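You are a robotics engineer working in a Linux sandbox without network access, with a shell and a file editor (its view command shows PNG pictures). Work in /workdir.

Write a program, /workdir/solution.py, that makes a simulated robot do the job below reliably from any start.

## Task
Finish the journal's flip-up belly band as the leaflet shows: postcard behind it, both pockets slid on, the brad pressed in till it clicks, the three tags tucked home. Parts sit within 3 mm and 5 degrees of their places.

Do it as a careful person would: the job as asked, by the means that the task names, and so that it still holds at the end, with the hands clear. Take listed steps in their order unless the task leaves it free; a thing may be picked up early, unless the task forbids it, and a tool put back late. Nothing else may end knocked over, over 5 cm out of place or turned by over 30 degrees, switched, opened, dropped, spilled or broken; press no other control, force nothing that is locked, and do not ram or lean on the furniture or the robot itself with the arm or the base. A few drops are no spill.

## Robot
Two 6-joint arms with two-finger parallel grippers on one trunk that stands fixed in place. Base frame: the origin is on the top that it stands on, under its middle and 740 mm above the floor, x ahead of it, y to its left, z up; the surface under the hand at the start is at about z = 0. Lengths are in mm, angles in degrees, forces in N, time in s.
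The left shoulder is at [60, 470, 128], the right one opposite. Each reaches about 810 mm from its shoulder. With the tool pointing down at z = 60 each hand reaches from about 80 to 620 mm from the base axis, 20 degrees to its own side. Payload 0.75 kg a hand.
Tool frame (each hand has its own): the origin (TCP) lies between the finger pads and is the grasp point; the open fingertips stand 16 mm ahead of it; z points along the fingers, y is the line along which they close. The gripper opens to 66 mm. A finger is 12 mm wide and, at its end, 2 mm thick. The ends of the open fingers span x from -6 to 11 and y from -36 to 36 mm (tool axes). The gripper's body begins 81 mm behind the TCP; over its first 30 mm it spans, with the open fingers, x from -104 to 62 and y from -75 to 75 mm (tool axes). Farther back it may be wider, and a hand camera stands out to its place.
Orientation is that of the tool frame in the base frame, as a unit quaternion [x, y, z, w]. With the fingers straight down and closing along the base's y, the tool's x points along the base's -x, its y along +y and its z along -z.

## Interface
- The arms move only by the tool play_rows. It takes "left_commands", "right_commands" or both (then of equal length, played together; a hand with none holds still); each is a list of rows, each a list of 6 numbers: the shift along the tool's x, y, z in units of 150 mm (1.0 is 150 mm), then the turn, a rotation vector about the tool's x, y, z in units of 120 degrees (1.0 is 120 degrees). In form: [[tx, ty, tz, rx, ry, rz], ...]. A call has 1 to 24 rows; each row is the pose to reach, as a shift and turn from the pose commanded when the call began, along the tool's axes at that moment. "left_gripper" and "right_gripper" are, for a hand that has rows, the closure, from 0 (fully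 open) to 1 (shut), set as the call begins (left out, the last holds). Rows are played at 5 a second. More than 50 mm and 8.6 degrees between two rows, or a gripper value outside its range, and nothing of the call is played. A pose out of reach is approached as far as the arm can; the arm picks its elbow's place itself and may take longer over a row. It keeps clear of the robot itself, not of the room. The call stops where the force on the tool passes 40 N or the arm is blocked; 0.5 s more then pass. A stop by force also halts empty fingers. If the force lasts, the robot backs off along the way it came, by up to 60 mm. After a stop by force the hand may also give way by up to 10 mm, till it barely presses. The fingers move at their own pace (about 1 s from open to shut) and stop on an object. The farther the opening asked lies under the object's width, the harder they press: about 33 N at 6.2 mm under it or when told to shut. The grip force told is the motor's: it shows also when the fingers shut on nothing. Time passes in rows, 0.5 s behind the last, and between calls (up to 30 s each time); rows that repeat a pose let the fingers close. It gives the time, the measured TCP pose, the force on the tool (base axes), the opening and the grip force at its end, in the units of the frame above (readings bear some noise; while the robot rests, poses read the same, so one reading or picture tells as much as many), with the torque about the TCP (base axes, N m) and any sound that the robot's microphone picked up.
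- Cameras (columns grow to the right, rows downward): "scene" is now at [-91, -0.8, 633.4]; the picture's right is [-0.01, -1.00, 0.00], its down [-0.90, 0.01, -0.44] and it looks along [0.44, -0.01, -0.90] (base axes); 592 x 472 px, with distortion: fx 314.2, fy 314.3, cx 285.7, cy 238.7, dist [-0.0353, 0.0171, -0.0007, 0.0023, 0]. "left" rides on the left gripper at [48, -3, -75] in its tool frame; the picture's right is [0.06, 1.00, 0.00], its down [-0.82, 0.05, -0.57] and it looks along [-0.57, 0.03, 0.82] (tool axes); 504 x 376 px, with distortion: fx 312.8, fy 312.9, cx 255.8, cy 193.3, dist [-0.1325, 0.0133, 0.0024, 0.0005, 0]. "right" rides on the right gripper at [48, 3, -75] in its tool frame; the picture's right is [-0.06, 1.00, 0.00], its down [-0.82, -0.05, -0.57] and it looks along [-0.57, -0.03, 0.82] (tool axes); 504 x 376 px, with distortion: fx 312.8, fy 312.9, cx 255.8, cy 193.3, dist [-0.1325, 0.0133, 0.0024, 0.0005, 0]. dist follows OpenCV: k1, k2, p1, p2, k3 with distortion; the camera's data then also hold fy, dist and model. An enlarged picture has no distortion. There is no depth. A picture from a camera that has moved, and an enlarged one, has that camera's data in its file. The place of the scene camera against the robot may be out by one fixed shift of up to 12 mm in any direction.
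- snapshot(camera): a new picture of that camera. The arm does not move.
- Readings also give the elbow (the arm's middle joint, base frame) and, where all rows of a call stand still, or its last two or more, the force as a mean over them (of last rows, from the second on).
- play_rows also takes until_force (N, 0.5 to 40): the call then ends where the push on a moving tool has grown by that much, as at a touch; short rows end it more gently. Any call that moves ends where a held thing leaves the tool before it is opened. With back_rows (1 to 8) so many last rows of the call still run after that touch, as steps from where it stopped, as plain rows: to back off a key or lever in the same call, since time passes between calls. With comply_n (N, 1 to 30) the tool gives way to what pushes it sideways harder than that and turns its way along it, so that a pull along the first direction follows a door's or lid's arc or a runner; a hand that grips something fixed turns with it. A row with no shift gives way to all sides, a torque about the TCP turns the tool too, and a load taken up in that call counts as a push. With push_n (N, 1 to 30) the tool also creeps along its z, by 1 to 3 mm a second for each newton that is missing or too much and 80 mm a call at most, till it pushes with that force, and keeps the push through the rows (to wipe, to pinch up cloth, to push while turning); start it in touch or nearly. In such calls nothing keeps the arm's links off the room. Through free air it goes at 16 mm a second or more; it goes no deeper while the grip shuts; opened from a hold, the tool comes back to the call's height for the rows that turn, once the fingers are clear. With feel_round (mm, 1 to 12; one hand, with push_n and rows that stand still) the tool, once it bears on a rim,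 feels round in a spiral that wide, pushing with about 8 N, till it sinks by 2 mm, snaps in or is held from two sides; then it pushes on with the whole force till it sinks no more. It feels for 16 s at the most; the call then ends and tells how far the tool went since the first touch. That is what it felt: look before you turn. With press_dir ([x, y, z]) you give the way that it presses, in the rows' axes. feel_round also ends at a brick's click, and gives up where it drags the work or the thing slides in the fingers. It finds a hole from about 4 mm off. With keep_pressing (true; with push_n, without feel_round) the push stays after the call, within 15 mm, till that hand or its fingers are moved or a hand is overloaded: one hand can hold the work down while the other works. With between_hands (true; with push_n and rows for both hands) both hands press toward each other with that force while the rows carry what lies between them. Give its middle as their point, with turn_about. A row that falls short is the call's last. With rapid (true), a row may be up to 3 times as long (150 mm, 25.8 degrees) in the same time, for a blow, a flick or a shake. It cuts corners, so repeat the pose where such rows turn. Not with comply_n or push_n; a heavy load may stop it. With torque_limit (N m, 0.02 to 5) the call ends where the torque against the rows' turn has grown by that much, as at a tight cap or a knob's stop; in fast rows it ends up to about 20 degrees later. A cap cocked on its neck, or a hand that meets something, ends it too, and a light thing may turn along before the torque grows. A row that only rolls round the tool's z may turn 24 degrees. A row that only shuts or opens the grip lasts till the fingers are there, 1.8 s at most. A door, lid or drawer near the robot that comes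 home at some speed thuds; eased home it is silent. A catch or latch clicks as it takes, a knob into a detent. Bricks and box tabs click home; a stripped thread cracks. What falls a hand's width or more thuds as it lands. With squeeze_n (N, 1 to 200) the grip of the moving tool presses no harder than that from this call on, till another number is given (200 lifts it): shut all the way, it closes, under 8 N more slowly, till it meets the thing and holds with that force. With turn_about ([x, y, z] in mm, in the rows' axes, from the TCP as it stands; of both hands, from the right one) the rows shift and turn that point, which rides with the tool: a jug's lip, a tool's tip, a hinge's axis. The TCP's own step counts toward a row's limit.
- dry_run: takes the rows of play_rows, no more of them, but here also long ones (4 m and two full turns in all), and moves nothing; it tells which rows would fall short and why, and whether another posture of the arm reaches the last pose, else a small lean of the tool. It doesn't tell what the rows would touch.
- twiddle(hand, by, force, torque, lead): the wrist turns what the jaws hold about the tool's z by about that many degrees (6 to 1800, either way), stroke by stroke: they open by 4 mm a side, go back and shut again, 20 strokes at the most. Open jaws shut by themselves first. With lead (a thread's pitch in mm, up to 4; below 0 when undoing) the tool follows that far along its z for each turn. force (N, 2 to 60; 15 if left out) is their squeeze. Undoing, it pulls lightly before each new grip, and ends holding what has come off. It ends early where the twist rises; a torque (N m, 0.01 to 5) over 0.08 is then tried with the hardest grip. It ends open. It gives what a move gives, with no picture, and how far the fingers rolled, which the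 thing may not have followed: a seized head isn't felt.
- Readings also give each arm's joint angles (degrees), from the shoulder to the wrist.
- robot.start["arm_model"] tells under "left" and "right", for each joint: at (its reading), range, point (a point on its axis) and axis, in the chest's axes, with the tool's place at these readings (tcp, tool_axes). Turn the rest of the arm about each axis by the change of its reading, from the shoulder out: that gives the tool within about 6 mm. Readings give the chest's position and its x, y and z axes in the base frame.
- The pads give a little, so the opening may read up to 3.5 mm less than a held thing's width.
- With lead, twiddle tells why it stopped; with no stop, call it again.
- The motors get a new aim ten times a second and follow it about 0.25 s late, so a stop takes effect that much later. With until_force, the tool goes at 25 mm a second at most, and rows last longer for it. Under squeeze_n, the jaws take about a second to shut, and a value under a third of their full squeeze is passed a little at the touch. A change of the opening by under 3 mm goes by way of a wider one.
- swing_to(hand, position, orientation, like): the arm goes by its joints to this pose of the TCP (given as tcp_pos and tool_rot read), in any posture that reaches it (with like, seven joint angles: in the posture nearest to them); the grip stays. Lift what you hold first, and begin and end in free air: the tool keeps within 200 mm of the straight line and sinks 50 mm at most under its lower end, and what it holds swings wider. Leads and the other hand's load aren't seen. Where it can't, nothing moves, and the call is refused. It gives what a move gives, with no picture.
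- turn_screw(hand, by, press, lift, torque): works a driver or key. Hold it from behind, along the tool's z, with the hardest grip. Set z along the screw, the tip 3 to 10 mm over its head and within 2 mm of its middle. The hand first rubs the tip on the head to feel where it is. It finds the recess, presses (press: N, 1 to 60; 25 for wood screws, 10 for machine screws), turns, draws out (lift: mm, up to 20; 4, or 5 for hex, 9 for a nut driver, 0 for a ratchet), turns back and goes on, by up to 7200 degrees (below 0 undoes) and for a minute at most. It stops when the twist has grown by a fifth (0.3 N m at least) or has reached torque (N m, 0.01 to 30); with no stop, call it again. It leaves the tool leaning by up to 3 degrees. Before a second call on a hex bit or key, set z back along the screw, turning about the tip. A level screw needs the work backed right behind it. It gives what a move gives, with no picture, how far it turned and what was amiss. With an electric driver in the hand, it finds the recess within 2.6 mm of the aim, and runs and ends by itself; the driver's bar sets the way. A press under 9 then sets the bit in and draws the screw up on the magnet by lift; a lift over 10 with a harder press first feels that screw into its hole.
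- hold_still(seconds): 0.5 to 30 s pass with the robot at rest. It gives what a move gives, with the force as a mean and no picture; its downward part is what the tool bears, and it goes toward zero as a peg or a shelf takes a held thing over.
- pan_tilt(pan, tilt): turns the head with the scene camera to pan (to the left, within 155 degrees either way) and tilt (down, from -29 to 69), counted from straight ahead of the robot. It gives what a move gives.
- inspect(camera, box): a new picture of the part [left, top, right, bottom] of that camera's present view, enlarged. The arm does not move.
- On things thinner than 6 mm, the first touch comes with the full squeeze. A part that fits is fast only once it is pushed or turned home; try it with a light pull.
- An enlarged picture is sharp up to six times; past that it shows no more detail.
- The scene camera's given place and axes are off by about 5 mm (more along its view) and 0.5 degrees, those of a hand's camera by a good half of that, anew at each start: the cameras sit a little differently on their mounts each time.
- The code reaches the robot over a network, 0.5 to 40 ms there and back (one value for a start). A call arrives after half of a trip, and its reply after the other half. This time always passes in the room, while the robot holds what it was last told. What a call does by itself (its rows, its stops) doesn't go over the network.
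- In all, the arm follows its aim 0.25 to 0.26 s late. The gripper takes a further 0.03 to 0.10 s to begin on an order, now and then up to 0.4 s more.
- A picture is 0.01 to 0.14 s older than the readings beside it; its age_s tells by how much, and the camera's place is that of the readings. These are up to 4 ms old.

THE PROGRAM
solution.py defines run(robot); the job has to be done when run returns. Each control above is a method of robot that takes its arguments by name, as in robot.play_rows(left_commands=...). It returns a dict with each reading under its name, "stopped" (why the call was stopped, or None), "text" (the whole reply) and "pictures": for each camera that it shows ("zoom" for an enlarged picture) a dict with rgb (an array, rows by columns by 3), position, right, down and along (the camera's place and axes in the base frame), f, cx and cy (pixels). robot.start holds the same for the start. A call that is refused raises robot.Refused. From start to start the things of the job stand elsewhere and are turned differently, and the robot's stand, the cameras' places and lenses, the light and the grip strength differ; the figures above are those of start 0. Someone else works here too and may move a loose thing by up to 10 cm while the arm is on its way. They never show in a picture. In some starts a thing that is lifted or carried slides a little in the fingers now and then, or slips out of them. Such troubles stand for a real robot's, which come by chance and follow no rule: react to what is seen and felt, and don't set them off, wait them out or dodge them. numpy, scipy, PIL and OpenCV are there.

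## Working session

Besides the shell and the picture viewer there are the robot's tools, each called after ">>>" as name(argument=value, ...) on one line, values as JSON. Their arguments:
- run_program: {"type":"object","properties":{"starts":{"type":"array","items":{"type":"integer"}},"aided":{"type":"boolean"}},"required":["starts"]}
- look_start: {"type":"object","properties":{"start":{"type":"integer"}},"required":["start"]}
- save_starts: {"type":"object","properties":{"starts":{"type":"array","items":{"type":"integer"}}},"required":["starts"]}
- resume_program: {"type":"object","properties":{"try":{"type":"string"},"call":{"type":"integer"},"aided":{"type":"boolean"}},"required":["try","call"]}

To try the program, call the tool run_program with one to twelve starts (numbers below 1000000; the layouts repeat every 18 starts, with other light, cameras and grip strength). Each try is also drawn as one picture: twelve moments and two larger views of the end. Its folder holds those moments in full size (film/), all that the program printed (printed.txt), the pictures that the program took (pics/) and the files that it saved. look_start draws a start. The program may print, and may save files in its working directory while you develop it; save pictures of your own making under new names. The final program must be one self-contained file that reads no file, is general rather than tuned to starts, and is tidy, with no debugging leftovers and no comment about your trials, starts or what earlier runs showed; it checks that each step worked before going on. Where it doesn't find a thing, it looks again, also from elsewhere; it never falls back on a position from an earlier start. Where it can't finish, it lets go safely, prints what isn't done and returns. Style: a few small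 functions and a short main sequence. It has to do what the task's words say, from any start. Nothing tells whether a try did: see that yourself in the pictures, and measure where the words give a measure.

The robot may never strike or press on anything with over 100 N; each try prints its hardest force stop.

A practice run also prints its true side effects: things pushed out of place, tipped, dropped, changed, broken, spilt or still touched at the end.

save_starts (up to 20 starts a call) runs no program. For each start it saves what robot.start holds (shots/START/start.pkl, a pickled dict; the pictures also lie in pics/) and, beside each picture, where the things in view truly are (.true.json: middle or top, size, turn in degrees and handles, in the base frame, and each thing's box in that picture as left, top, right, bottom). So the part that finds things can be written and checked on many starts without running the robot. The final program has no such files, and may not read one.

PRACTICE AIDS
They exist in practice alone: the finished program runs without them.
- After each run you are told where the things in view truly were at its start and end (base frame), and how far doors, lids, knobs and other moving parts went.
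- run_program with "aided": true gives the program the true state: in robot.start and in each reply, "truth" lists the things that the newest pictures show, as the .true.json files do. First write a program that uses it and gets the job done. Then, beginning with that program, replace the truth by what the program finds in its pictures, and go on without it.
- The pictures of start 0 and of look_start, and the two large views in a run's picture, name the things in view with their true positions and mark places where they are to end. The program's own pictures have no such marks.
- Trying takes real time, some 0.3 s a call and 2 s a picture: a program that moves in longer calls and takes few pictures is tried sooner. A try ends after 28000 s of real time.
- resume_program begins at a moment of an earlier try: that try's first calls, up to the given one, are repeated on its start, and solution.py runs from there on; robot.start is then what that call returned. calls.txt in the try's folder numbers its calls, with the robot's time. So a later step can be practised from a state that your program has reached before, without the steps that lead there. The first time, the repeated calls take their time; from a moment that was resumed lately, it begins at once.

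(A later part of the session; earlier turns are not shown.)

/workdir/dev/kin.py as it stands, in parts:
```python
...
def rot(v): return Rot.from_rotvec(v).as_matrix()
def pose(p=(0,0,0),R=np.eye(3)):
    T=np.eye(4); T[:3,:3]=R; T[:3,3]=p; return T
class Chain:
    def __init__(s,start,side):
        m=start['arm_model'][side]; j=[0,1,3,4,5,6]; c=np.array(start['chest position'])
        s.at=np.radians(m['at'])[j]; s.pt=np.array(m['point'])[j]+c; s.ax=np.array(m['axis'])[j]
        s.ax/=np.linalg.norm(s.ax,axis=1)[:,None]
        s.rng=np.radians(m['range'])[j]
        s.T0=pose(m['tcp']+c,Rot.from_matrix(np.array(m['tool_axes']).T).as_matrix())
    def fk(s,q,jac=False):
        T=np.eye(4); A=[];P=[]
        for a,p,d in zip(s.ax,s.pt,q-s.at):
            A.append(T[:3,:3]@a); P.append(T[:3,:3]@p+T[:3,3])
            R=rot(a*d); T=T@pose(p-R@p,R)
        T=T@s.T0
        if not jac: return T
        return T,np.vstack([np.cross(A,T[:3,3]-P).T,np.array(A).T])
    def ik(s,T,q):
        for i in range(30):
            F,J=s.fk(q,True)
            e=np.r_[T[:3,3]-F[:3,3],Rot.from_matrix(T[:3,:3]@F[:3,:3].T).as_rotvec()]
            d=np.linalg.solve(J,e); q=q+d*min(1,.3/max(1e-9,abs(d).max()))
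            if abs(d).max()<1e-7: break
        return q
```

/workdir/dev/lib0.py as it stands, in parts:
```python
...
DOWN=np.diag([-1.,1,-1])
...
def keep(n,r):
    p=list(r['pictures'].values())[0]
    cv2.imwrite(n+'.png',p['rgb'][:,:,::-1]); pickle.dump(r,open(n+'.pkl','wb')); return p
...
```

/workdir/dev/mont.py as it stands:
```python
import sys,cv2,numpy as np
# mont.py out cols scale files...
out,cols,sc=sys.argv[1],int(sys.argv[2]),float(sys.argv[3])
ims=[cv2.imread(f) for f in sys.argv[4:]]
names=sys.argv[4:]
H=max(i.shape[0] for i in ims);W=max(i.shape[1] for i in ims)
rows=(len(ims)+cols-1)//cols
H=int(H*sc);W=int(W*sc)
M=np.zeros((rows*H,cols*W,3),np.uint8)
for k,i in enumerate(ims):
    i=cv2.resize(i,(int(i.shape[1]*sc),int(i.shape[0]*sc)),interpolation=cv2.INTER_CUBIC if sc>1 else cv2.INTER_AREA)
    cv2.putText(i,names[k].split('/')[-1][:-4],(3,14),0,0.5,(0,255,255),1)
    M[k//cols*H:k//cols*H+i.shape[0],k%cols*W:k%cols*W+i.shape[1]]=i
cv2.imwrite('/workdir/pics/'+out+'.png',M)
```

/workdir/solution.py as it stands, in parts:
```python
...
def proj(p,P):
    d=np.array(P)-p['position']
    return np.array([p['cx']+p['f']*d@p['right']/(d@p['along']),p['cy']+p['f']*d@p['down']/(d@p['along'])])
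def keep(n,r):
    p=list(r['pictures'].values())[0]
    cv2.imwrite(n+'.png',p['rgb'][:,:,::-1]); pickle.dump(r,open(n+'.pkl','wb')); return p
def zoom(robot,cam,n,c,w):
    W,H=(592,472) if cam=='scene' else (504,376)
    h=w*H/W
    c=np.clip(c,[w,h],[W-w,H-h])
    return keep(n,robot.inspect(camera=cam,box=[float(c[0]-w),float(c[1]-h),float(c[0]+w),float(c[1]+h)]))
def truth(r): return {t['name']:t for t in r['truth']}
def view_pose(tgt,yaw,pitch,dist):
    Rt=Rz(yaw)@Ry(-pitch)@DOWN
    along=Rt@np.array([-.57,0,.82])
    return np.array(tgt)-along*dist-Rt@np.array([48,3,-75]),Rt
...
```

```bash
cd /workdir/dev; cat kin.py lib0.py > lib1.py; cat >> lib1.py <<'E'
inv=np.linalg.inv
def rv(R): return Rot.from_matrix(R).as_rotvec()
class JArm:
    def __init__(s,robot,side):
        s.robot,s.side=robot,side; s.C=Chain(robot.start,side)
        s.read(robot.start); s.qc=s.q.copy()
    def read(s,r):
        s.last=r
        s.T=pose(r[s.side+'_tcp_pos'],Rot.from_quat(r[s.side+'_tool_rot']).as_matrix())
        s.qr=np.radians(r[s.side+'_joint angles'])[[0,1,3,4,5,6]]
        s.q=s.C.ik(s.T,s.qr)
        s.F=np.array(r[s.side+'_ft_force']); s.w=r[s.side+'_grip_width']
    def play(s,qs,grip=None,**kw):
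        for k in range(0,len(qs),24):
            B=inv(s.C.fk(s.qc)); rows=[]
            for q in qs[k:k+24]:
                D=B@s.C.fk(q); rows.append(list(D[:3,3]/150)+list(np.degrees(rv(D[:3,:3]))/120))
            a={s.side+'_commands':rows}
            if grip is not None: a[s.side+'_gripper']=grip
            r=s.robot.play_rows(**a,**kw); s.read(r)
            head=r['text'].split('time:')[0].strip()
            if head: print('NOTE',head)
            if 'commanded pose' in r['text']: s.qc=s.q.copy(); return r
            s.qc=q
        return r
    def go(s,T,step=35,hold=0,**kw):
        T0=s.C.fk(s.qc); d=T[:3,3]-T0[:3,3]; w=rv(T[:3,:3]@T0[:3,:3].T)
        n=int(max(1,np.ceil(np.linalg.norm(d)/step),np.ceil(np.degrees(np.linalg.norm(w))/7)))
        qs=[];q=s.qc
        for i in range(1,n+1):
            q=s.C.ik(pose(T0[:3,3]+d*i/n,rot(w*i/n)@T0[:3,:3]),q); qs.append(q)
        return s.play(qs+[q]*hold,**kw)
E
cat > e5.py <<'E'
def run(robot):
    np.set_printoptions(precision=2,suppress=True,linewidth=200)
    L,R=JArm(robot,'left'),JArm(robot,'right')
    L.go(pose(L.T[:3,3]*[1,1,0]+[0,0,280],DOWN)); L.go(pose([200,420,280],DOWN))
    R.go(pose([200,-200,150],DOWN)); R.go(pose([200,20,150],DOWN))
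    d=np.radians([.17,1.3,.55,.5,.35,.4])
    rng=np.random.default_rng(0)
    pats={'alt':[(-1)**i*a for i,a in enumerate(np.linspace(2.2,.5,20))]+[0,0],
          'two':[(-1)**(i//2)*a for i,a in enumerate(np.repeat(np.linspace(1.6,.6,11),2))]+[0,0],
          'alt2':[(-1)**i*a for i,a in enumerate(np.linspace(3.5,.5,22))]+[0,0]}
    for name,pat in pats.items():
      for P in [[150,10,70],[230,30,70],[200,-180,70]]:
        T=pose(P,DOWN); R.go(T); qt=R.qc.copy(); b=np.radians([0,-1.1,.25,0,-.25,0])
        for it in range(4):
            R.play([qt+b+a*d for a in pat])
            e=qt-R.q
            print(name,it,R.T[:3,3]-P,np.degrees(e),np.degrees(b))
            b=b+e
        R.read(robot.hold_still(seconds=3)); print('   held',R.T[:3,3]-P)
        R.go(pose(np.array(P)+[0,0,30],DOWN))
    R.go(pose([300,0,290],DOWN))
    print(robot.play_rows(right_commands=[[-.2,.2,0,0,0,0],[-.4,.4,0,0,0,0],[-.6,.6,0,0,0,0]])['text'][:400])
E
cat lib1.py e5.py > ../solution.py
```

```text
(no output)
```

>>> run_program(starts=[1])

```text
start 1: the program crashed; ended at 9 s after 6 calls; force stops 0; side effects: none; picture: runs/008_start1/film.png
truly, at the start (base frame, mm): open journal middle [245.0, 65.0, 14.0], turned -91.0 degrees; fern postcard middle [168.0, -175.0, 20.0], turned -90.0 degrees; rose pocket middle [330.0, -145.0, 20.0], turned -90.0 degrees; blue pocket middle [250.0, -145.0, 20.0], turned -90.0 degrees; kraft button tag middle [344.0, -250.0, 20.0], turned -90.0 degrees; striped button tag middle [286.0, -250.0, 20.0], turned -90.0 degrees; dotted button tag middle [228.0, -250.0, 20.0], turned -90.0 degrees; brass brad middle [157.0, -275.0, 20.0], turned -90.0 degrees; belly band middle [361.0, 4.0, 132.0], turned to 97.0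 degrees (shut 0.0, open 150.0); belly band leaflet middle [507.0, 172.0, 133.0], turned -91.0 degrees; ephemera board middle [250.0, -205.0, 10.0], turned -90.0 degrees
truly, at the end (base frame, mm): open journal middle [245.0, 65.0, 14.0], turned -91.0 degrees; fern postcard middle [168.0, -175.0, 20.0], turned -90.0 degrees; rose pocket middle [330.0, -145.0, 20.0], turned -90.0 degrees; blue pocket middle [250.0, -145.0, 20.0], turned -90.0 degrees; kraft button tag middle [344.0, -250.0, 20.0], turned -90.0 degrees; striped button tag middle [286.0, -250.0, 20.0], turned -90.0 degrees; dotted button tag middle [228.0, -250.0, 20.0], turned -90.0 degrees; brass brad middle [157.0, -275.0, 20.0], turned -90.0 degrees; belly band middle [361.0, 4.0, 132.0], turned to 97.0 degrees (shut 0.0, open 150.0); ephemera board middle [250.0, -205.0, 10.0], turned -90.0 degrees; pink toddler t-shirt middle [288.0, 556.0, 23.0]; belly band leaflet middle [507.0, 172.0, 133.0], turned -91.0 degrees
truly, parts that move: belly band turns from 0 (shut) to 150 (open) degrees: 97 at the start, 97 to 97 on the way, 97 at the end
Traceback (most recent call last):
  File "solution.py", line 119, in run
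    R.play([qt+b+a*d for a in pat])
    ~~~~~~^^^^^^^^^^^^^^^^^^^^^^^^^
  File "solution.py", line 92, in play
    r=s.robot.play_rows(**a,**kw); s.read(r)
Refused: row 2 steps farther than a row can; nothing moved
```

```bash
cd /workdir/dev; sed -i 's/d=np.radians(\[.17,1.3,.55,.5,.35,.4\])/d=np.radians([.17,1.3,-.55,.5,-.35,.4])/' e5.py; cat lib1.py e5.py > ../solution.py
```

```text
(no output)
```

>>> run_program(starts=[1], aided=true)

```text
start 1: the program crashed; ended at 167 s after 48 calls; force stops 0; side effects: none; picture: runs/009_start1/film.png
truly, at the start (base frame, mm): open journal middle [245.0, 65.0, 14.0], turned -91.0 degrees; fern postcard middle [168.0, -175.0, 20.0], turned -90.0 degrees; rose pocket middle [330.0, -145.0, 20.0], turned -90.0 degrees; blue pocket middle [250.0, -145.0, 20.0], turned -90.0 degrees; kraft button tag middle [344.0, -250.0, 20.0], turned -90.0 degrees; striped button tag middle [286.0, -250.0, 20.0], turned -90.0 degrees; dotted button tag middle [228.0, -250.0, 20.0], turned -90.0 degrees; brass brad middle [157.0, -275.0, 20.0], turned -90.0 degrees; belly band middle [361.0, 4.0, 132.0], turned to 97.0 degrees (shut 0.0, open 150.0); belly band leaflet middle [507.0, 172.0, 133.0], turned -91.0 degrees; ephemera board middle [250.0, -205.0, 10.0], turned -90.0 degrees
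truly, at the end (base frame, mm): open journal middle [245.0, 65.0, 14.0], turned -91.0 degrees; fern postcard middle [168.0, -175.0, 20.0], turned -90.0 degrees; rose pocket middle [330.0, -145.0, 20.0], turned -90.0 degrees; blue pocket middle [250.0, -145.0, 20.0], turned -90.0 degrees; kraft button tag middle [344.0, -250.0, 20.0], turned -90.0 degrees; striped button tag middle [286.0, -250.0, 20.0], turned -90.0 degrees; dotted button tag middle [228.0, -250.0, 20.0], turned -90.0 degrees; brass brad middle [157.0, -275.0, 20.0], turned -90.0 degrees; belly band middle [361.0, 4.0, 132.0], turned to 97.0 degrees (shut 0.0, open 150.0); ephemera board middle [250.0, -205.0, 10.0], turned -90.0 degrees; pink toddler t-shirt middle [288.0, 556.0, 23.0]; belly band leaflet middle [507.0, 172.0, 133.0], turned -91.0 degrees
truly, parts that move: belly band turns from 0 (shut) to 150 (open) degrees: 97 at the start, 97 to 97 on the way, 97 at the end
 -0.2 ]
alt 3 [-0.5  0.  -0.1] [-0.09  0.06 -0.13  0.11  0.11 -0.11] [-0.   -1.34  0.08  0.52 -0.27 -0.1 ]
   held [-0.2  0.6  1.2]
alt 0 [ 1.2 -0.3  2.9] [-0.08  0.76 -0.31  0.56  0.41 -0.49] [ 0.   -1.1   0.25  0.   -0.25  0.  ]
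alt 1 [-0.2  0.2 -0.5] [ 0.05 -0.04 -0.07 -0.18  0.16  0.37] [-0.08 -0.34 -0.06  0.56  0.16 -0.49]
alt 2 [-0.4 -0.6  0.5] [-0.05 -0.04  0.16  0.05 -0.48 -0.19] [-0.03 -0.37 -0.13  0.38  0.32 -0.11]
alt 3 [-0.1  0.1 -0.1] [-0.09  0.01 -0.04  0.12  0.08 -0.27] [-0.08 -0.41  0.03  0.43 -0.16 -0.3 ]
   held [0.1 0.5 0.4]
two 0 [ 1.7 -0.4 -1.7] [ 0.06 -0.12 -0.13  0.38  0.2  -0.4 ] [ 0.   -1.1   0.25  0.   -0.25  0.  ]
two 1 [ 0.1 -0.4  0.9] [-0.03  0.14 -0.06  0.12 -0.06 -0.06] [ 0.06 -1.22  0.12  0.38 -0.05 -0.4 ]
two 2 [0.2 0.7 0.2] [-0.03 -0.04  0.11  0.1   0.07  0.29] [ 0.03 -1.08  0.06  0.49 -0.1  -0.46]
two 3 [-0.1  1.   0. ] [-0.1   0.07 -0.12  0.17  0.43 -0.26] [ 0.   -1.12  0.16  0.59 -0.04 -0.17]
   held [0.  0.6 0.1]
two 0 [ 1.8 -0.4  0.5] [ 0.03  0.1  -0.08  0.44  0.13 -0.16] [ 0.   -1.1   0.25  0.   -0.25  0.  ]
two 1 [-0.4  0.  -0.3] [ 0.01 -0.22  0.34 -0.15 -0.41  0.15] [ 0.03 -1.    0.17  0.44 -0.12 -0.16]
two 2 [0.7 0.5 0.3] [-0.01 -0.    0.06  0.18  0.12 -0.05] [ 0.05 -1.23  0.52  0.3  -0.53 -0.01]
two 3 [-0.8  0.4 -0.2] [-0.08  0.05 -0.13 -0.04  0.19 -0.3 ] [ 0.03 -1.23  0.58  0.48 -0.41 -0.06]
   held [-1.1  0.1 -0.4]
two 0 [ 0.7 -1.5  3.4] [-0.13  0.91 -0.39  0.68  0.13 -0.59] [ 0.   -1.1   0.25  0.   -0.25  0.  ]
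two 1 [ 0.   0.8 -1. ] [ 0.06 -0.13 -0.06 -0.24  0.35  0.3 ] [-0.13 -0.19 -0.14  0.68 -0.12 -0.59]
two 2 [0.3 0.7 0.4] [ 0.12 -0.15  0.27 -0.24 -0.23  0.02] [-0.06 -0.32 -0.19  0.44  0.22 -0.29]
two 3 [ 0.3 -0.8 -0.2] [-0.02  0.14 -0.22  0.24  0.18 -0.03] [ 0.06 -0.47  0.08  0.19 -0.   -0.27]
   held [ 0.2 -0.6  0. ]
Traceback (most recent call last):
  File "solution.py", line 119, in run
    R.play([qt+b+a*d for a in pat])
    ~~~~~~^^^^^^^^^^^^^^^^^^^^^^^^^
  File "solution.py", line 92, in play
    r=s.robot.play_rows(**a,**kw); s.read(r)
Refused: row 2 steps farther than a row can; nothing moved
```

```bash
cd /workdir/runs; head -32 009_start1/printed.txt
```

```text
alt 0 [ 2.5 -1.6 -2.7] [ 0.02 -0.09 -0.39  0.77  0.27 -0.21] [ 0.   -1.1   0.25  0.   -0.25  0.  ]
alt 1 [-0.6  0.8  1.7] [-0.07  0.12  0.13 -0.04 -0.03 -0.06] [ 0.02 -1.19 -0.14  0.77  0.02 -0.21]
alt 2 [ 0.4 -0.2 -1.8] [ 0.13 -0.19 -0.03 -0.21  0.07  0.08] [-0.05 -1.07 -0.01  0.73 -0.01 -0.27]
alt 3 [-0.1 -0.3  0.6] [-0.09  0.2  -0.23  0.21  0.18 -0.04] [ 0.09 -1.26 -0.04  0.52  0.06 -0.19]
   held [ 0.  -0.8  1.6]
alt 0 [ 0.4 -1.  -4.1] [-0.1  -0.26 -0.33  0.48  0.27 -0.31] [ 0.   -1.1   0.25  0.   -0.25  0.  ]
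alt 1 [0.5 0.9 1.2] [0.01 0.02 0.19 0.04 0.04 0.12] [-0.1  -1.36 -0.08  0.48  0.02 -0.31]
alt 2 [ 0.4 -1.5 -0.2] [ 0.09 -0.   -0.03  0.   -0.32  0.09] [-0.1  -1.34  0.11  0.52  0.06 -0.2 ]
alt 3 [-0.5  0.  -0.1] [-0.09  0.06 -0.13  0.11  0.11 -0.11] [-0.   -1.34  0.08  0.52 -0.27 -0.1 ]
   held [-0.2  0.6  1.2]
alt 0 [ 1.2 -0.3  2.9] [-0.08  0.76 -0.31  0.56  0.41 -0.49] [ 0.   -1.1   0.25  0.   -0.25  0.  ]
alt 1 [-0.2  0.2 -0.5] [ 0.05 -0.04 -0.07 -0.18  0.16  0.37] [-0.08 -0.34 -0.06  0.56  0.16 -0.49]
alt 2 [-0.4 -0.6  0.5] [-0.05 -0.04  0.16  0.05 -0.48 -0.19] [-0.03 -0.37 -0.13  0.38  0.32 -0.11]
alt 3 [-0.1  0.1 -0.1] [-0.09  0.01 -0.04  0.12  0.08 -0.27] [-0.08 -0.41  0.03  0.43 -0.16 -0.3 ]
   held [0.1 0.5 0.4]
two 0 [ 1.7 -0.4 -1.7] [ 0.06 -0.12 -0.13  0.38  0.2  -0.4 ] [ 0.   -1.1   0.25  0.   -0.25  0.  ]
two 1 [ 0.1 -0.4  0.9] [-0.03  0.14 -0.06  0.12 -0.06 -0.06] [ 0.06 -1.22  0.12  0.38 -0.05 -0.4 ]
two 2 [0.2 0.7 0.2] [-0.03 -0.04  0.11  0.1   0.07  0.29] [ 0.03 -1.08  0.06  0.49 -0.1  -0.46]
two 3 [-0.1  1.   0. ] [-0.1   0.07 -0.12  0.17  0.43 -0.26] [ 0.   -1.12  0.16  0.59 -0.04 -0.17]
   held [0.  0.6 0.1]
two 0 [ 1.8 -0.4  0.5] [ 0.03  0.1  -0.08  0.44  0.13 -0.16] [ 0.   -1.1   0.25  0.   -0.25  0.  ]
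two 1 [-0.4  0.  -0.3] [ 0.01 -0.22  0.34 -0.15 -0.41  0.15] [ 0.03 -1.    0.17  0.44 -0.12 -0.16]
two 2 [0.7 0.5 0.3] [-0.01 -0.    0.06  0.18  0.12 -0.05] [ 0.05 -1.23  0.52  0.3  -0.53 -0.01]
two 3 [-0.8  0.4 -0.2] [-0.08  0.05 -0.13 -0.04  0.19 -0.3 ] [ 0.03 -1.23  0.58  0.48 -0.41 -0.06]
   held [-1.1  0.1 -0.4]
two 0 [ 0.7 -1.5  3.4] [-0.13  0.91 -0.39  0.68  0.13 -0.59] [ 0.   -1.1   0.25  0.   -0.25  0.  ]
two 1 [ 0.   0.8 -1. ] [ 0.06 -0.13 -0.06 -0.24  0.35  0.3 ] [-0.13 -0.19 -0.14  0.68 -0.12 -0.59]
two 2 [0.3 0.7 0.4] [ 0.12 -0.15  0.27 -0.24 -0.23  0.02] [-0.06 -0.32 -0.19  0.44  0.22 -0.29]
two 3 [ 0.3 -0.8 -0.2] [-0.02  0.14 -0.22  0.24  0.18 -0.03] [ 0.06 -0.47  0.08  0.19 -0.   -0.27]
   held [ 0.2 -0.6  0. ]
Traceback (most recent call last):
```

```bash
cd /workdir/dev; cat > e6.py <<'E'
def run(robot):
    np.set_printoptions(precision=2,suppress=True,linewidth=200)
    L,R=JArm(robot,'left'),JArm(robot,'right')
    L.go(pose(L.T[:3,3]*[1,1,0]+[0,0,280],DOWN)); L.go(pose([200,420,280],DOWN))
    robot.pan_tilt(pan=0,tilt=58)
    def visit(A,n,tgt,yaw,pitch,dist,ws,zmin=62):
        pos,Rt=view_pose(tgt,yaw,pitch,dist); pos[2]=max(pos[2],zmin)
        A.go(pose(A.T[:3,3]*[1,1,0]+[0,0,130],A.T[:3,:3])); A.go(pose(pos*[1,1,0]+[0,0,130],Rt)); A.go(pose(pos,Rt),hold=6)
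        p=keep(n,robot.inspect(camera=A.side,box=[0,0,504,376]))
        for i,w in enumerate(ws): zoom(robot,A.side,f'{n}z{i}',proj(p,tgt),w)
    visit(R,'pa',[222,-145,22],0,35,170,[80],52)
    visit(R,'pb',[250,-165,22],80,35,170,[80],52)
    visit(R,'pt',[250,-145,25],0,-20,130,[110])
    visit(R,'kt',[344,-250,17],0,-20,150,[110])
    visit(R,'ks',[344,-250,17],0,35,170,[90],52)
    visit(R,'ct',[168,-175,17],0,-20,190,[120])
    R.go(pose([250,-250,200],DOWN))
    piv=np.array([349,4,28])
    def arc(a,r=170): return pose(piv+[-r*np.cos(np.radians(a)),0,r*np.sin(np.radians(a))+16],DOWN)
    L.go(pose([400,100,200],DOWN),grip=1); L.go(pose([410,4,200],DOWN))
    def band(n):
        r=robot.snapshot(camera='scene'); b=truth(r).get('belly band'); print(n,b['now'],b['centre'],L.T[:3,3],L.F)
    prev=105
    for a in [80,60,40,20,10]:
        for b in np.arange(prev,a-1,-5): L.go(arc(b))
        band(a)
        L.go(arc(a+15),hold=8); band('back'); prev=a+10
    L.go(arc(10)); L.go(arc(4)); band(4); L.go(arc(25),grip=0); band('end')
    L.go(pose([200,200,150],DOWN))
    visit(L,'gt',[180,140,28],0,-20,150,[110])
    visit(L,'ga',[185,160,26],-80,30,160,[80],50)
    L.go(pose([200,200,150],DOWN)); L.go(pose([200,420,200],DOWN))
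    visit(R,'ta',[155,7,28],80,35,170,[70],52)
    visit(R,'ha',[335,4,28],70,35,170,[70],52)
    visit(R,'tt',[170,7,28],0,-15,150,[100])
    visit(R,'ht',[320,4,28],0,0,150,[100])
    R.go(pose([250,-100,200],DOWN)); R.go(pose([250,-350,200],DOWN))
    p=keep('s',robot.snapshot(camera='scene'))
    for i,c in enumerate([[190,5,24],[300,5,24],[190,125,24],[300,125,24]]): zoom(robot,'scene',f's{i}',proj(p,c),49)
E
cat lib1.py e6.py > ../solution.py
```

```text
(no output)
```

>>> run_program(starts=[1], aided=true)

```text
start 1: the program ran to its end; ended at 130 s after 128 calls; force stops 0; side effects: none; picture: runs/010_start1/film.png
truly, at the start (base frame, mm): open journal middle [245.0, 65.0, 14.0], turned -91.0 degrees; fern postcard middle [168.0, -175.0, 20.0], turned -90.0 degrees; rose pocket middle [330.0, -145.0, 20.0], turned -90.0 degrees; blue pocket middle [250.0, -145.0, 20.0], turned -90.0 degrees; kraft button tag middle [344.0, -250.0, 20.0], turned -90.0 degrees; striped button tag middle [286.0, -250.0, 20.0], turned -90.0 degrees; dotted button tag middle [228.0, -250.0, 20.0], turned -90.0 degrees; brass brad middle [157.0, -275.0, 20.0], turned -90.0 degrees; belly band middle [361.0, 4.0, 132.0], turned to 97.0 degrees (shut 0.0, open 150.0); belly band leaflet middle [507.0, 172.0, 133.0], turned -91.0 degrees; ephemera board middle [250.0, -205.0, 10.0], turned -90.0 degrees
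truly, at the end (base frame, mm): open journal middle [256.0, 48.0, 14.0], turned -98.0 degrees; fern postcard middle [168.0, -175.0, 20.0], turned -90.0 degrees; rose pocket middle [330.0, -145.0, 20.0], turned -90.0 degrees; blue pocket middle [250.0, -145.0, 20.0], turned -90.0 degrees; kraft button tag middle [344.0, -250.0, 20.0], turned -90.0 degrees; striped button tag middle [286.0, -250.0, 20.0], turned -90.0 degrees; dotted button tag middle [228.0, -250.0, 20.0], turned -90.0 degrees; brass brad middle [157.0, -275.0, 20.0], turned -90.0 degrees; pink toddler t-shirt middle [288.0, 556.0, 23.0]; ephemera board middle [250.0, -205.0, 10.0], turned -90.0 degrees; belly band middle [247.0, -11.0, 28.0], turned to -0.0 degrees (shut 0.0, open 150.0); belly band leaflet middle [507.0, 172.0, 133.0], turned -91.0 degrees; folded toddler t-shirt middle [19.0, 760.0, 36.0], turned -89.0 degrees; folded toddler t-shirt middle [27.0, 763.0, 16.0], turned -91.0 degrees; shirt board middle [25.0, 765.0, 3.0], turned -90.0 degrees
truly, parts that move: belly band turns from 0 (shut) to 150 (open) degrees: 97 at the start, -0 to 97 on the way, -0 at the end
80 81.1 [336.0, -22.0, 131.0] [320.3   5.7 217.3] [-3.5  5.6 -2. ]
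back 81.1 [336.0, -22.0, 131.0] [351.9  19.5 207.6] [-0.9  2.6 -0.9]
60 66.9 [311.0, -19.0, 124.0] [274.2   7.  182.9] [ 6.5 -6.2  3.5]
back 70.7 [317.0, -21.0, 127.0] [304.1   4.4 213.5] [-4.5  7.1 -3.9]
40 -0.0 [247.0, -11.0, 28.0] [220.6   3.9 141.4] [ 2.7 -7.7  0.7]
back -0.0 [247.0, -11.0, 28.0] [249.    5.  188.9] [-2.8  6.7 -2.4]
20 -0.0 [247.0, -11.0, 28.0] [190.6   4.3  95.1] [ 1.6 -5.9 -0.2]
back -0.0 [247.0, -11.0, 28.0] [207.4   5.6 128.5] [-0.2  0.6 -2.3]
10 -0.0 [247.0, -11.0, 28.0] [183.9   3.1  77.7] [ 1.2 -2.4  0.6]
back -0.0 [247.0, -11.0, 28.0] [193.    6.1 103.1] [ 0.1  0.4 -1.6]
4 -0.0 [247.0, -11.0, 28.0] [181.9   1.6  66. ] [ 0.6 -1.6  2. ]
end -0.0 [247.0, -11.0, 28.0] [193.3   7.  100. ] [-0.1  0.  -2.1]
```

```bash
cd /workdir/runs/010_start1; python3 ../../dev/mont.py a 4 0.95 {pa,pb,pt,kt,ks,ct,gt,ga,ta,ha,tt,ht}z0.png
```

```text
(no output)
```

View /workdir/pics/a.png

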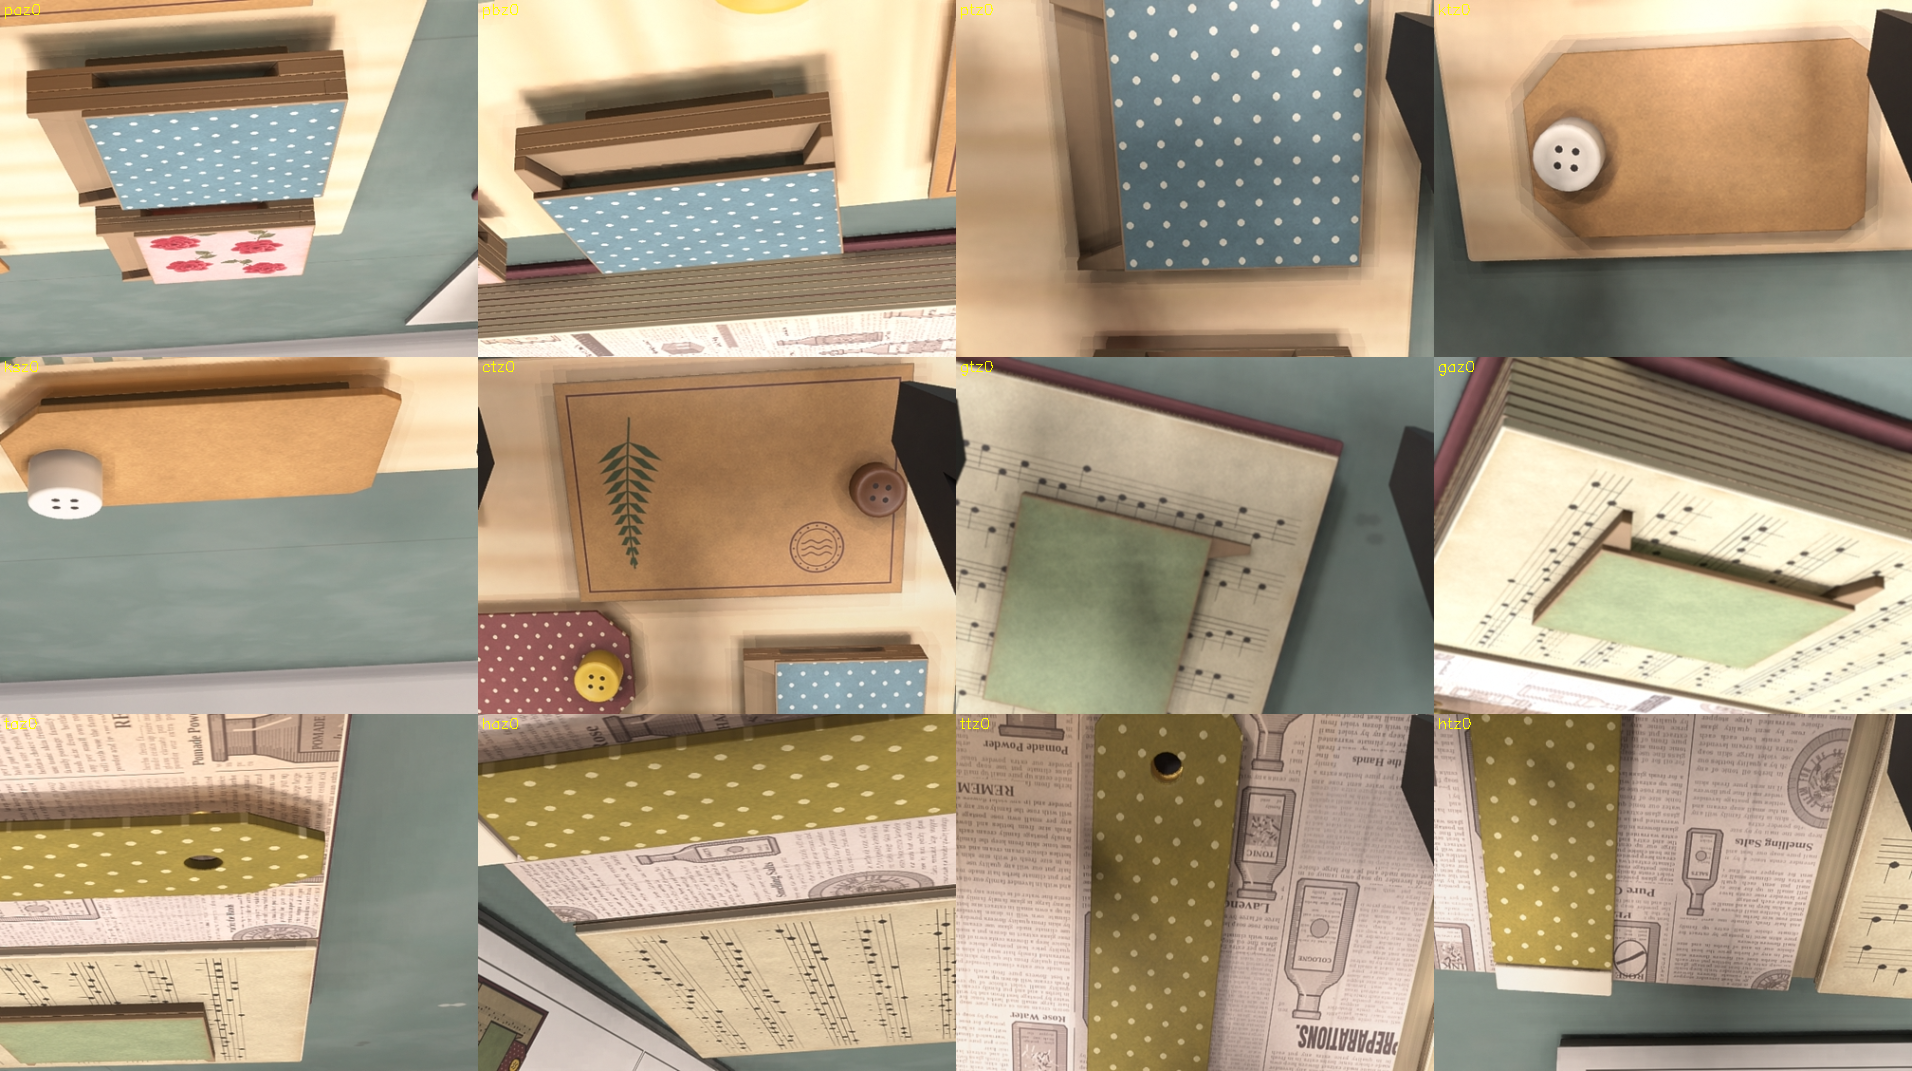

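```bash
cd /workdir/runs/010_start1; ls film; grep -n -i -E "sound|thud" printed.txt | head; cat > /workdir/dev/grid.py <<'E'
import sys,cv2,numpy as np
# grid.py out file x0 y0 x1 y1 scale [file ...]
a=sys.argv[2:]; outs=[]
for k in range(0,len(a),6):
    f=a[k]; x0,y0,x1,y1,s=map(int,a[k+1:k+6])
    i=cv2.imread(f)[y0:y1,x0:x1]; i=cv2.resize(i,None,fx=s,fy=s,interpolation=cv2.INTER_CUBIC)
    st=20 if s<6 else 10
    for x in range((x0+st-1)//st*st,x1,st):
        X=int((x-x0+.5)*s); cv2.line(i,(X,0),(X,6),(0,255,255),1); cv2.putText(i,str(x),(X-10,18),0,.4,(0,255,255),1)
    for y in range((y0+st-1)//st*st,y1,st):
        Y=int((y-y0+.5)*s); cv2.line(i,(0,Y),(6,Y),(0,255,255),1); cv2.putText(i,str(y),(8,Y+4),0,.4,(0,255,255),1)
    outs.append(i)
W=max(i.shape[1] for i in outs)
cv2.imwrite('/workdir/pics/'+sys.argv[1]+'.png',np.vstack([np.pad(i,((0,2),(0,W-i.shape[1]),(0,0))) for i in outs]))
E
python3 ../../dev/grid.py a paz0.png 15 30 385 150 4 pbz0.png 25 80 395 220 4; python3 ../../dev/mont.py b 4 0.6 film/0[3-6]*
```

```text
00_0s.png
01_18s.png
02_36s.png
03_51s.png
04_58s.png
05_66s.png
06_74s.png
07_80s.png
08_85s.png
09_103s.png
10_122s.png
11_130s.png
```

View /workdir/pics/a.png

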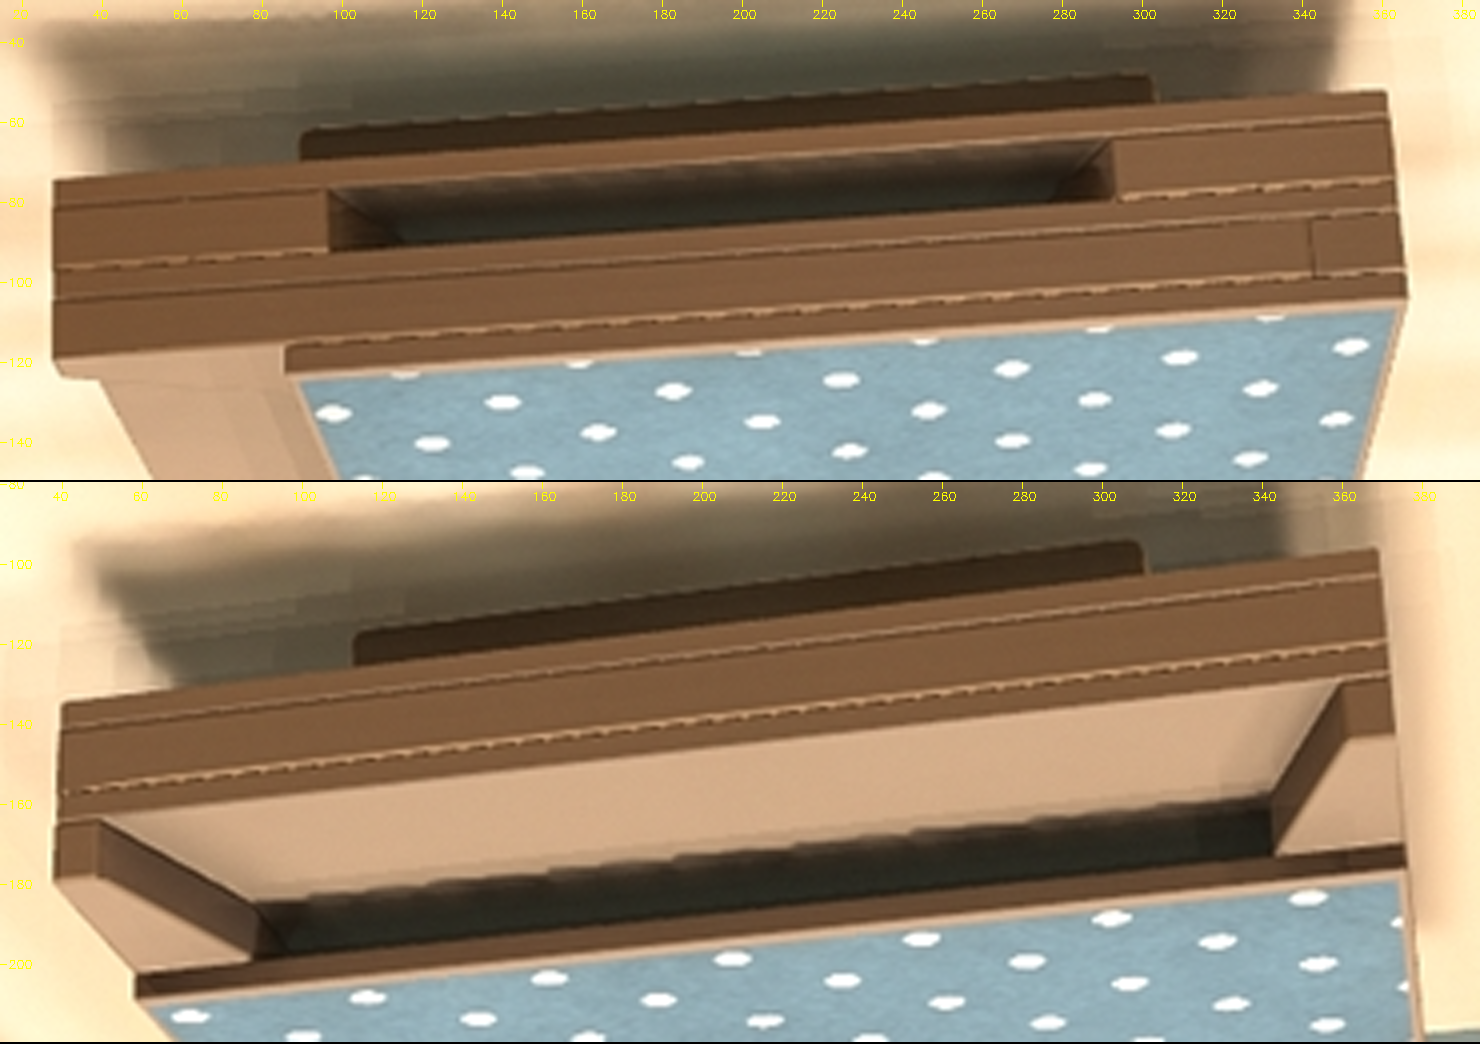

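View /workdir/pics/b.png

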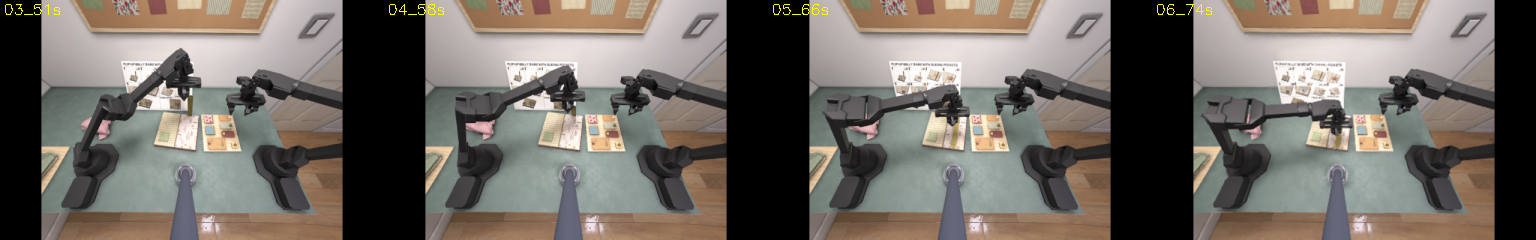

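```bash
cd /workdir/dev; cat > vis0.py <<'E'
import numpy as np, cv2, pickle
from scipy.spatial.transform import Rotation as Rot
from kin import *
inv=np.linalg.inv
np.set_printoptions(precision=2,suppress=True,linewidth=200)
def Rz(a): return Rot.from_euler('z',a,degrees=True).as_matrix()
class Pic:
    def __init__(s,p):
        s.rgb=p['rgb']; s.f,s.c=p['f'],np.array([p['cx'],p['cy']])
        s.T=pose(p['position'],Rot.from_matrix(np.array([p['right'],p['down'],p['along']]).T).as_matrix())
    def px(s,P):
        d=(np.asarray(P)-s.T[:3,3])@s.T[:3,:3]
        return s.c+s.f*d[...,:2]/d[...,2:]
    def plan(s,T,x,y,res):
        X,Y=np.meshgrid(np.arange(x[0],x[1],res),np.arange(y[1],y[0],-res))
        uv=s.px(np.stack([X,Y,0*X],-1)@T[:3,:3].T+T[:3,3]).astype(np.float32)
        return cv2.remap(s.rgb,uv[...,0],uv[...,1],cv2.INTER_CUBIC)
def load(f):
    r=pickle.load(open(f,'rb')); return Pic(list(r['pictures'].values())[0]),r
def app(T,P): return np.asarray(P)@T[:3,:3].T+T[:3,3]
def gridded(img,x,y,res,step=10):
    i=np.ascontiguousarray(img[:,:,::-1])
    for u in np.arange(np.ceil(x[0]/step)*step,x[1],step):
        for v in np.arange(np.ceil(y[0]/step)*step,y[1],step):
            cv2.circle(i,(int(round((u-x[0])/res)),int(round((y[1]-v)/res))),1,(255,0,0),-1)
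        cv2.putText(i,'%d'%u,(int((u-x[0])/res)-10,10),0,.35,(0,0,255),1)
    for v in np.arange(np.ceil(y[0]/step)*step,y[1],step): cv2.putText(i,'%d'%v,(0,int((y[1]-v)/res)+4),0,.35,(0,0,255),1)
    return i
E
python3 - <<'E'
from vis0 import *
out=[]
for n in range(4):
    p,r=load(f'../runs/010_start1/s{n}.pkl')
    T=pose([256,48,24],Rz(-98))
    out.append(p.plan(T,(-135,135),(-135,135),.25))
M=out[0].copy()
for o in out[1:]:
    m=(cv2.erode((M.sum(2)>0).astype(np.uint8),np.ones((9,9)))==0); M[m]=o[m]
cv2.imwrite('../pics/a.png',gridded(M,(-135,135),(-135,135),.25))
E
```

```text
(no output)
```

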